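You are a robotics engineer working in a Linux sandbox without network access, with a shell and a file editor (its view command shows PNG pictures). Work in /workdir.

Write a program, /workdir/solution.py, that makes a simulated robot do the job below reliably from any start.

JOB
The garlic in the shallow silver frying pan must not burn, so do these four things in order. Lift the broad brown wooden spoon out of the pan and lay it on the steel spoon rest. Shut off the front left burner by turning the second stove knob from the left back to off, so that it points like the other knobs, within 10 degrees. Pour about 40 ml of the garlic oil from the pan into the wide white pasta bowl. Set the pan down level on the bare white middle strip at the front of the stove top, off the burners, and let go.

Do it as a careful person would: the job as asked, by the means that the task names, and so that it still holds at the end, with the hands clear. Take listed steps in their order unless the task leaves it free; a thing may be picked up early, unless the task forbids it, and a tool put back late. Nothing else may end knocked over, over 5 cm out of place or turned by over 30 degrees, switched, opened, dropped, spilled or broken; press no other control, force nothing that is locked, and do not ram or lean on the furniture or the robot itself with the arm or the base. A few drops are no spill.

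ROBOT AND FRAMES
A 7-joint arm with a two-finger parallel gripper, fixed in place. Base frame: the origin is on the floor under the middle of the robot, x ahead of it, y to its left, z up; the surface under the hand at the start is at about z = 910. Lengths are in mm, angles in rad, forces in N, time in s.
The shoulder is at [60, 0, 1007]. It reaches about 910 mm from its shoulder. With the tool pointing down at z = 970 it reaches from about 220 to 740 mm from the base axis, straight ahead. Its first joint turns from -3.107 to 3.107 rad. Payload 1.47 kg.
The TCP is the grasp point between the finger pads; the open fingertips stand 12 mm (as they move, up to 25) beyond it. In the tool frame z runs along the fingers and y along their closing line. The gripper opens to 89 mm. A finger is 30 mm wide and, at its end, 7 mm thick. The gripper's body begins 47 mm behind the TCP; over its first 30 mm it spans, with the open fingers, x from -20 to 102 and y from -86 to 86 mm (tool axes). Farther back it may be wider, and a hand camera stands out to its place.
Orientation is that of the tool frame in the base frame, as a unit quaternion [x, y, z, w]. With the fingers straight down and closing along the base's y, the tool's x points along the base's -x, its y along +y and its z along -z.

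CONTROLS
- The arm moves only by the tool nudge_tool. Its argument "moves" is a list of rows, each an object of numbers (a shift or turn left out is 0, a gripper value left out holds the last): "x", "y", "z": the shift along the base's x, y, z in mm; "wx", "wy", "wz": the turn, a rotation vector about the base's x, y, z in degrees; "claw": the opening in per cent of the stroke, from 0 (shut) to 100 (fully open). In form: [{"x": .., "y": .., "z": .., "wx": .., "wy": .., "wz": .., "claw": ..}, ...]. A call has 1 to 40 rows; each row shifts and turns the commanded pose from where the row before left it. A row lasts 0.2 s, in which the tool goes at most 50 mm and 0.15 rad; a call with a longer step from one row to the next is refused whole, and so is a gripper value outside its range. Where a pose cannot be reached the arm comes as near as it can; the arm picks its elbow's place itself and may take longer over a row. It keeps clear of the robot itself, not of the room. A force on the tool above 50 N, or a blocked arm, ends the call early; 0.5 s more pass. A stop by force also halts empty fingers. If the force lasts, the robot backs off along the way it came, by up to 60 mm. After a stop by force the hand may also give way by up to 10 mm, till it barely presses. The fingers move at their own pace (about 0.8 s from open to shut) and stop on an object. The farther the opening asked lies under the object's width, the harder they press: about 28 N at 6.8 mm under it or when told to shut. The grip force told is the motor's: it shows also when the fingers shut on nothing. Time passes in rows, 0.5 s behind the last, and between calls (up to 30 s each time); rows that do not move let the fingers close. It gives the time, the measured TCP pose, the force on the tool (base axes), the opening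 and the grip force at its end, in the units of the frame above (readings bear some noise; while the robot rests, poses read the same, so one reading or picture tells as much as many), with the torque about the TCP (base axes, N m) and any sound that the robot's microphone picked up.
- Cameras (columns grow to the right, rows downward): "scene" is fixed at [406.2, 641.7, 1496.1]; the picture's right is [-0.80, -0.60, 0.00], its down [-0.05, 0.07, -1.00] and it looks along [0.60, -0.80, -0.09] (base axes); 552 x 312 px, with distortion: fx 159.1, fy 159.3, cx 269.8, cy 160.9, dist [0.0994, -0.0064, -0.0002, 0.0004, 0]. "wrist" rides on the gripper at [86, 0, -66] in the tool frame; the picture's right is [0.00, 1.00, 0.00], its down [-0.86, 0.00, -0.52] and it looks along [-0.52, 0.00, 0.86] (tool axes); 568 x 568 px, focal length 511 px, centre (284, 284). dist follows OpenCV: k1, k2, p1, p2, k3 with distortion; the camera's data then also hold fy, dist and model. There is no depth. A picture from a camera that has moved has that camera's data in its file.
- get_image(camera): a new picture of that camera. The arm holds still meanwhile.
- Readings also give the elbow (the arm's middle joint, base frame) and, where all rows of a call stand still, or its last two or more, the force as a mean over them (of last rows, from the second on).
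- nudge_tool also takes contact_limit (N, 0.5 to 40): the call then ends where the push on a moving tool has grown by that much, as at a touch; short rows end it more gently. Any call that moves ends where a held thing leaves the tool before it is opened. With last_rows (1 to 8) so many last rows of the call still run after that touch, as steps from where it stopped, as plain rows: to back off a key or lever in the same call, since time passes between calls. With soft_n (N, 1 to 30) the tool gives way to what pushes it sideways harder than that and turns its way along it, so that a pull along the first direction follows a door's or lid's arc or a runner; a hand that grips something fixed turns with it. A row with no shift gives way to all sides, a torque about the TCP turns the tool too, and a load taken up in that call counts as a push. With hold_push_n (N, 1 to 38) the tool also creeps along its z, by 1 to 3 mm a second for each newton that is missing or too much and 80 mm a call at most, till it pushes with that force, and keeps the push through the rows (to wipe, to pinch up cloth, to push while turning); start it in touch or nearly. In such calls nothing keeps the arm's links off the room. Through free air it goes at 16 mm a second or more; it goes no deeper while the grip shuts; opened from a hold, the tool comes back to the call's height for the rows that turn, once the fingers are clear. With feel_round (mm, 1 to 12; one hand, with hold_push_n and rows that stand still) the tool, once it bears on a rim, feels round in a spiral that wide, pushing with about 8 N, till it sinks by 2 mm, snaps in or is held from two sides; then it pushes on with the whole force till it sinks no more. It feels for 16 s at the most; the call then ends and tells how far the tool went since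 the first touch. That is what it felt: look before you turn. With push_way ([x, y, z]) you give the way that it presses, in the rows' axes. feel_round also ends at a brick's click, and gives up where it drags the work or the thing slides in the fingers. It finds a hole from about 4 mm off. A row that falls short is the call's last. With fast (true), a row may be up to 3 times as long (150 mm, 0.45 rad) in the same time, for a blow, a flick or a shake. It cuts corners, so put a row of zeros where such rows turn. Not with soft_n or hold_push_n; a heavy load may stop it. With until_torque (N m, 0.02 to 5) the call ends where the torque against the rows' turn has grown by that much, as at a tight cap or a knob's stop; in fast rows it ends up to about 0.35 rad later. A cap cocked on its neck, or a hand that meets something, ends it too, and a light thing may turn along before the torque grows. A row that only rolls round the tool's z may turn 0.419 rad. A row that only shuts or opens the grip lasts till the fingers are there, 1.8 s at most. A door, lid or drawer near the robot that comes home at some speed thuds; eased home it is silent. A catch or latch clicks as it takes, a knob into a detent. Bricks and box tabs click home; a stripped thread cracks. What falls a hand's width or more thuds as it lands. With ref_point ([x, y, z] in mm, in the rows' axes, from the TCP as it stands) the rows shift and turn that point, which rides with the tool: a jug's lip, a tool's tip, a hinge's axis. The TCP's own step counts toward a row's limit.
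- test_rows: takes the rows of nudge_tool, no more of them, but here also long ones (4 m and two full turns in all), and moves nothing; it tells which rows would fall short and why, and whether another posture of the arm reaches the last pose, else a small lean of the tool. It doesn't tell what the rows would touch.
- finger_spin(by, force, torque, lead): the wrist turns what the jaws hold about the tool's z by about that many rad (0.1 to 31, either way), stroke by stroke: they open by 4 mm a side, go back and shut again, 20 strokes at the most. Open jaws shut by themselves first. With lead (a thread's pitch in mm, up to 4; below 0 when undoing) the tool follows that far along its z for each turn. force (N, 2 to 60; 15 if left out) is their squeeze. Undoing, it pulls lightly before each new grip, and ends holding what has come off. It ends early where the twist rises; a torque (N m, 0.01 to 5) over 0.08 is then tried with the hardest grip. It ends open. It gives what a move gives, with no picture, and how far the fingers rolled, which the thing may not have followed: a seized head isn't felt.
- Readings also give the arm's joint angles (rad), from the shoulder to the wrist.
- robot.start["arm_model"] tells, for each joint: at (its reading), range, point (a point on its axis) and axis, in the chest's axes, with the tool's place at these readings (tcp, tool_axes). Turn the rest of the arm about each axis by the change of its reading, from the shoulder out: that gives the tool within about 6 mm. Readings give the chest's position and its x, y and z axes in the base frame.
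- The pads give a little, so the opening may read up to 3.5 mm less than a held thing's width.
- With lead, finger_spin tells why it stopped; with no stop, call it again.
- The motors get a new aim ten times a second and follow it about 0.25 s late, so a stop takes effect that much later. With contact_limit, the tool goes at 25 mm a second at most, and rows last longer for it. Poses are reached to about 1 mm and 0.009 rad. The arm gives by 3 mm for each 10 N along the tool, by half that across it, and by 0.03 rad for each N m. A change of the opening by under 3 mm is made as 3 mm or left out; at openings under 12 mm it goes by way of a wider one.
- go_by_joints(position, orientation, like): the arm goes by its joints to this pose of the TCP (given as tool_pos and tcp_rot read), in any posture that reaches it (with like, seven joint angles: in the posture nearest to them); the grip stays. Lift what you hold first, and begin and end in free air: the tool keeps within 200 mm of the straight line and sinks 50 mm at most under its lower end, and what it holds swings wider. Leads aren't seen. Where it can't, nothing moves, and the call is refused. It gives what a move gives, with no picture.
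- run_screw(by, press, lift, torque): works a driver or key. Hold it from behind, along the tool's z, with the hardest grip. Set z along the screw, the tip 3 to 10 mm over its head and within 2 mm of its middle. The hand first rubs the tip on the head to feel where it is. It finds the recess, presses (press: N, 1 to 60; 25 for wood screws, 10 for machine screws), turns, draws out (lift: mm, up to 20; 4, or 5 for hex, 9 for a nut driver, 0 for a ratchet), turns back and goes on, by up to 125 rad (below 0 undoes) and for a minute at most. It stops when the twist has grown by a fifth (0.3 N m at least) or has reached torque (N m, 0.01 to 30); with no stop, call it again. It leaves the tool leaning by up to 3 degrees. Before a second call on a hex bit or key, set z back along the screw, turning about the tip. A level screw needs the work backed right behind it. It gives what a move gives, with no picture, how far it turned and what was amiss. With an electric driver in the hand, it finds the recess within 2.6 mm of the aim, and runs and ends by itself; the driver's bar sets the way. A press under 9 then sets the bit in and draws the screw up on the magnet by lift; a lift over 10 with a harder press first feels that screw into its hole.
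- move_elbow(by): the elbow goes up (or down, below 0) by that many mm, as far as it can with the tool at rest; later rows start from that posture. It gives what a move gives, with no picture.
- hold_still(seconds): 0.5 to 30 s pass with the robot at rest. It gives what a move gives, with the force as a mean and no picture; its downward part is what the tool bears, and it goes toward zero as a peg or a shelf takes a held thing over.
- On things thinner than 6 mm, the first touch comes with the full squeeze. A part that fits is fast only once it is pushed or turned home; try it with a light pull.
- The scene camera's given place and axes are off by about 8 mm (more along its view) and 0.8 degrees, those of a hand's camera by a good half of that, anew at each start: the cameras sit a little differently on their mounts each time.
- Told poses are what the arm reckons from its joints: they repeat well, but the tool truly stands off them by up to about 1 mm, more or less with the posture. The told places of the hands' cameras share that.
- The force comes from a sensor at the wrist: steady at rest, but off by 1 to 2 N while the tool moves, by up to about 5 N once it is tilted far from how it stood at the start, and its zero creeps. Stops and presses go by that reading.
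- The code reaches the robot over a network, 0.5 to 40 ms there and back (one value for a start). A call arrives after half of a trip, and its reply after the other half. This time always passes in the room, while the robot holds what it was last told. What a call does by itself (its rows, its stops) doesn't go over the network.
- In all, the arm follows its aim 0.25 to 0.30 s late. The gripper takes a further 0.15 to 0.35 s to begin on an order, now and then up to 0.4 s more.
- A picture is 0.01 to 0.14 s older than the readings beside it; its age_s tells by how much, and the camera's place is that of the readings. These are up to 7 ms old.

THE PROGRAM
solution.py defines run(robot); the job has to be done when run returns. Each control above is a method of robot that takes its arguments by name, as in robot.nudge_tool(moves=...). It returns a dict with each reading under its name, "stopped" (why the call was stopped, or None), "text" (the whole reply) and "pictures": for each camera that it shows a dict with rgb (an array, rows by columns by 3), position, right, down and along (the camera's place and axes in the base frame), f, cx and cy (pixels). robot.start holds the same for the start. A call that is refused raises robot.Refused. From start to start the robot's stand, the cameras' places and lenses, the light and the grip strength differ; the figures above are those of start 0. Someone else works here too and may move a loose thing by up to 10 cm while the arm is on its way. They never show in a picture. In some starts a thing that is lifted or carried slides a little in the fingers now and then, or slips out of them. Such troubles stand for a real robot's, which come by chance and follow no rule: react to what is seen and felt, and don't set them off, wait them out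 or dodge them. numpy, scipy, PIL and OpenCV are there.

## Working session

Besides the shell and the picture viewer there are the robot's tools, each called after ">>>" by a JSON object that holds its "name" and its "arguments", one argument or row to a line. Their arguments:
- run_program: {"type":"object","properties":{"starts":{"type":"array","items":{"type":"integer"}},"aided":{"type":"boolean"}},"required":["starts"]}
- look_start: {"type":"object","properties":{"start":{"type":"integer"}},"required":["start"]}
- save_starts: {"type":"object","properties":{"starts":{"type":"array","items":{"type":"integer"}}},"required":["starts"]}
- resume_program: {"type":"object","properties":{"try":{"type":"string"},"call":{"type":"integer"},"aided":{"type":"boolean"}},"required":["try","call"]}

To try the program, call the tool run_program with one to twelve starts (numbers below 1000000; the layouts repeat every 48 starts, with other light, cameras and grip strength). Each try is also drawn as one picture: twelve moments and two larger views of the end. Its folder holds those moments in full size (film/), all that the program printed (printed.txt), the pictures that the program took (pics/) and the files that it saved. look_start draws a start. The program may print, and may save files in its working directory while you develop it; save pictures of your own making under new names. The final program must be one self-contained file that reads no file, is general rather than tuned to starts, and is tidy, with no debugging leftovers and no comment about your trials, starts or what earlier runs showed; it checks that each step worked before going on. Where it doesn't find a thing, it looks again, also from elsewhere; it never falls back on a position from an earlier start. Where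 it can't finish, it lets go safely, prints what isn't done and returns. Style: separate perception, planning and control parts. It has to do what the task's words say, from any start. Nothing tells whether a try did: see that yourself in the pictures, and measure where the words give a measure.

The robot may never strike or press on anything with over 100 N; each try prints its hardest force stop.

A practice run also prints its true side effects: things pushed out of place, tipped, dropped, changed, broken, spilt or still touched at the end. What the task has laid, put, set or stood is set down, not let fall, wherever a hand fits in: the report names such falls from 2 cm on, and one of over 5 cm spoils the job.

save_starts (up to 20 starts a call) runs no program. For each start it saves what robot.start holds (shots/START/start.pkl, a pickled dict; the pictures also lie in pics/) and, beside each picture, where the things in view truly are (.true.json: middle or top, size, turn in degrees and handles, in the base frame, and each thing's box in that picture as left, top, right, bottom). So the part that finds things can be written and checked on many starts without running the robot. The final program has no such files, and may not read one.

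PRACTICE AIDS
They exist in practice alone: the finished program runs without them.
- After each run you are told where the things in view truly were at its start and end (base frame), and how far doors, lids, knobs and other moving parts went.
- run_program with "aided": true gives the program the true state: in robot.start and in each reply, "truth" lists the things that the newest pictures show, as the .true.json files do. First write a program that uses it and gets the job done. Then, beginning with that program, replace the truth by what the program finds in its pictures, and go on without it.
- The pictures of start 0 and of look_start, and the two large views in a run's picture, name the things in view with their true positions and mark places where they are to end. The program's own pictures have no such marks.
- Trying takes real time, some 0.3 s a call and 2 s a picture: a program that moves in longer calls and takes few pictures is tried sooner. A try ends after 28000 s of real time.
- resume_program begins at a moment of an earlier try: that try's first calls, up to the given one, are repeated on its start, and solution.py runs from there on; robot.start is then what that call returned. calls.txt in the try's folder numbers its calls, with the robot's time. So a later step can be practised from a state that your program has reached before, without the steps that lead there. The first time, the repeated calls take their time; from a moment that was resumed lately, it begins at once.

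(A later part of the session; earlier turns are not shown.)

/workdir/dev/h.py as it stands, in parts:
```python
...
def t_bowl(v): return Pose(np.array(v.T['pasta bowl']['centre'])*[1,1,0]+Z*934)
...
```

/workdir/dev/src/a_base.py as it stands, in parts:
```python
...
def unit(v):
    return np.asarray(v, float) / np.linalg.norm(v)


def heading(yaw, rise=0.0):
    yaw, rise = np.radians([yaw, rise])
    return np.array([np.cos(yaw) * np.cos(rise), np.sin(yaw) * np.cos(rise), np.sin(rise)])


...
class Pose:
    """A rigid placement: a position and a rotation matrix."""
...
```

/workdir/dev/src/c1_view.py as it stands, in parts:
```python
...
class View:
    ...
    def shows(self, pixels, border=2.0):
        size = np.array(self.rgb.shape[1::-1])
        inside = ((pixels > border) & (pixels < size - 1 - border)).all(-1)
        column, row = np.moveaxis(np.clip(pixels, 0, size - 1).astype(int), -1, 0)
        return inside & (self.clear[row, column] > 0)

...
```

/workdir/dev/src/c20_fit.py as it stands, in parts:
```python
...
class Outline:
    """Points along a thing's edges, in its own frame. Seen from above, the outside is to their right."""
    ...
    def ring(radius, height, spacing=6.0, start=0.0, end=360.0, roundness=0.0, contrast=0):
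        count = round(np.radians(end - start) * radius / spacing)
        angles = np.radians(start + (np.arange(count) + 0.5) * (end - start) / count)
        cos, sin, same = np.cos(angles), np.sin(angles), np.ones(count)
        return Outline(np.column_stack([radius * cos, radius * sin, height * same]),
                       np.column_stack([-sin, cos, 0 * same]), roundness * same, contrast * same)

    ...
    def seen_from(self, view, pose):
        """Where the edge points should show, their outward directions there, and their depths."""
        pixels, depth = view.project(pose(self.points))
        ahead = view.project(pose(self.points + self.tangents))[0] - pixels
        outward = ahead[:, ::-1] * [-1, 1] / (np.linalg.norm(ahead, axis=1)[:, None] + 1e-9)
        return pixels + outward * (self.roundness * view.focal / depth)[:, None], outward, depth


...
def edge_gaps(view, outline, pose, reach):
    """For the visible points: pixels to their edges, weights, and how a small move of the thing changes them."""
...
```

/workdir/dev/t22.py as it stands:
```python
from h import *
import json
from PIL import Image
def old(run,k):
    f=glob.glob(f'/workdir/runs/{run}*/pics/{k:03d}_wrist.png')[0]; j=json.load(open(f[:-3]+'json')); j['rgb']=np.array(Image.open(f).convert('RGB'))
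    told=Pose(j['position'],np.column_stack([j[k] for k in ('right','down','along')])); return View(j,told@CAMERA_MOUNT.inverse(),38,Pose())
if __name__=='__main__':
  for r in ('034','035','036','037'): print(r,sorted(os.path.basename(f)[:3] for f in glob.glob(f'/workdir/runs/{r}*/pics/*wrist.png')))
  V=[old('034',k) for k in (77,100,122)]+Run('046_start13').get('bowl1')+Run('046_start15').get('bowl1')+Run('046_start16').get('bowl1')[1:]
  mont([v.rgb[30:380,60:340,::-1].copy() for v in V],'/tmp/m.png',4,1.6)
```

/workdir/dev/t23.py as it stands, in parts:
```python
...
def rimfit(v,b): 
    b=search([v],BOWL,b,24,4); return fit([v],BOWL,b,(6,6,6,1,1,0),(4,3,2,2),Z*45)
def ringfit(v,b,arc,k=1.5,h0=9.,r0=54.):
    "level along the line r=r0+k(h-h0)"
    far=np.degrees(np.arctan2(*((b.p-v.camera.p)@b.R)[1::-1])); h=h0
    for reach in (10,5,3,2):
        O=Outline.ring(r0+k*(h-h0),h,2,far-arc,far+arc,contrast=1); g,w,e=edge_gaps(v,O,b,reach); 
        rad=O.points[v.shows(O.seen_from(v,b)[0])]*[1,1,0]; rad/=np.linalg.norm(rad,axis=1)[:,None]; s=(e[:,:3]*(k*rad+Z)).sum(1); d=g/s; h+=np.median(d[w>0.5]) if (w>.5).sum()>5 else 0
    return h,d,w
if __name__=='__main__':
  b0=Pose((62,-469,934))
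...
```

View /tmp/m.png

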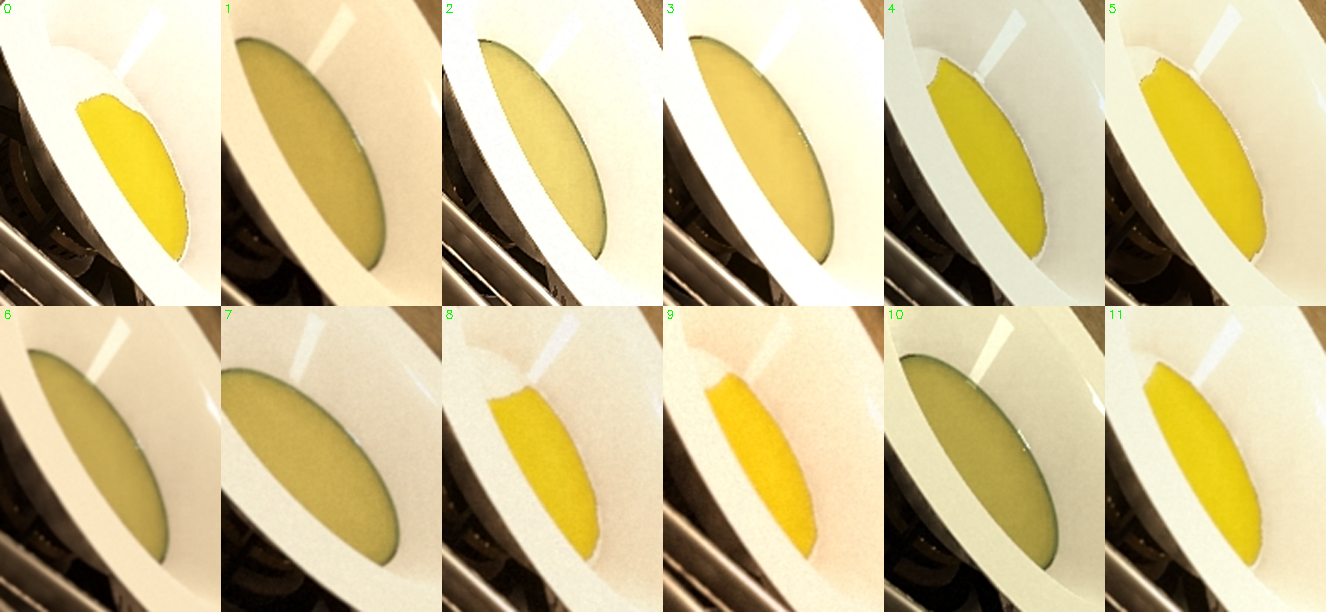

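```bash
cd /workdir/dev; cat > t34.py <<'E'
from t23 import *
def free(v,b,arc=80):
    far=np.degrees(np.arctan2(*((b.p-v.camera.p)@b.R)[1::-1])); h=ringfit(v,b,75)[0]; r=54+1.5*(h-9)
    for reach in (5,3,2,2):
        O=Outline.ring(r,h,1.5,far-arc,far+arc,contrast=1); g,w,e=edge_gaps(v,O,b,reach)
        rad=O.points[v.shows(O.seen_from(v,b)[0])]*[1,1,0]; rad/=np.linalg.norm(rad,axis=1)[:,None]
        A=np.c_[(e[:,:3]*rad).sum(1),e[:,2],e[:,:3]@heading(far+90)]; x=least_squares(lambda x:w*(A@x-g),[0,0,0],loss='cauchy',f_scale=.4).x; r+=x[0]; h+=x[1]; b=b@Pose(heading(far+90)*x[2])
    return r,h
if __name__=='__main__':
  b0=Pose((62,-469,934))
  for (r,k),ml in zip((('034',100),('034',122),('035',123),('035',146),('036',124),('036',146),('037',146)),(21,31,31,44,31,51,64)):
    v=old(r,k); b=rimfit(v,b0); print(r,k,ml,np.array(free(v,b)),'%.2f'%ringfit(v,b,75)[0])
  for n in NEW+OLD[:6]:
    R=Run(n); print(n,*[np.r_[free(v,rimfit(v,t_bowl(v))),ringfit(v,rimfit(v,t_bowl(v)),75)[0]] for v in R.get('bowl1')], 'elev %.1f'%np.degrees(np.arcsin(unit(R.get('bowl1')[1].camera.p-t_bowl(R.v[-1]).p)[2])))
E
python3 t34.py
```

```text
034 100 21 [51.11  9.68] 8.56
034 122 31 [52.34 10.83] 9.61
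035 123 31 [52.45 10.72] 9.60
035 146 44 [53.82 12.16] 10.85
036 124 31 [50.23  9.77] 8.31
036 146 51 [51.49 12.24] 10.27
037 146 64 [52.96 13.31] 11.37
046_start12 [50.51  9.42  8.19] [52.47 11.4   9.9 ] elev 27.5
046_start13 [50.23  9.22  8.04] [52.79 12.02 10.41] elev 25.9
046_start14 [50.73  9.29  8.21] [52.89 11.86 10.34] elev 26.6
046_start15 [46.06  7.46  5.78] [52.76 11.73 10.23] elev 26.7
046_start16 [46.35  7.45  5.93] [52.56 11.82 10.2 ] elev 27.1
044_start5 [50.1   9.21  7.98] [52.55 11.57 10.05] elev 26.7
045_start2 [50.43  9.66  8.26] [52.52 11.78 10.01] elev 29.1
045_start3 [43.95  7.94  5.65] [52.02 11.09  9.66] elev 26.2
045_start7 [45.12  7.3   5.63] [52.48 11.42  9.98] elev 25.8
045_start8 [50.48  9.74  8.36] [52.58 12.03 10.3 ] elev 27.6
045_start9 [46.11  7.35  5.8 ] [52.27 11.31  9.83] elev 26.4
```

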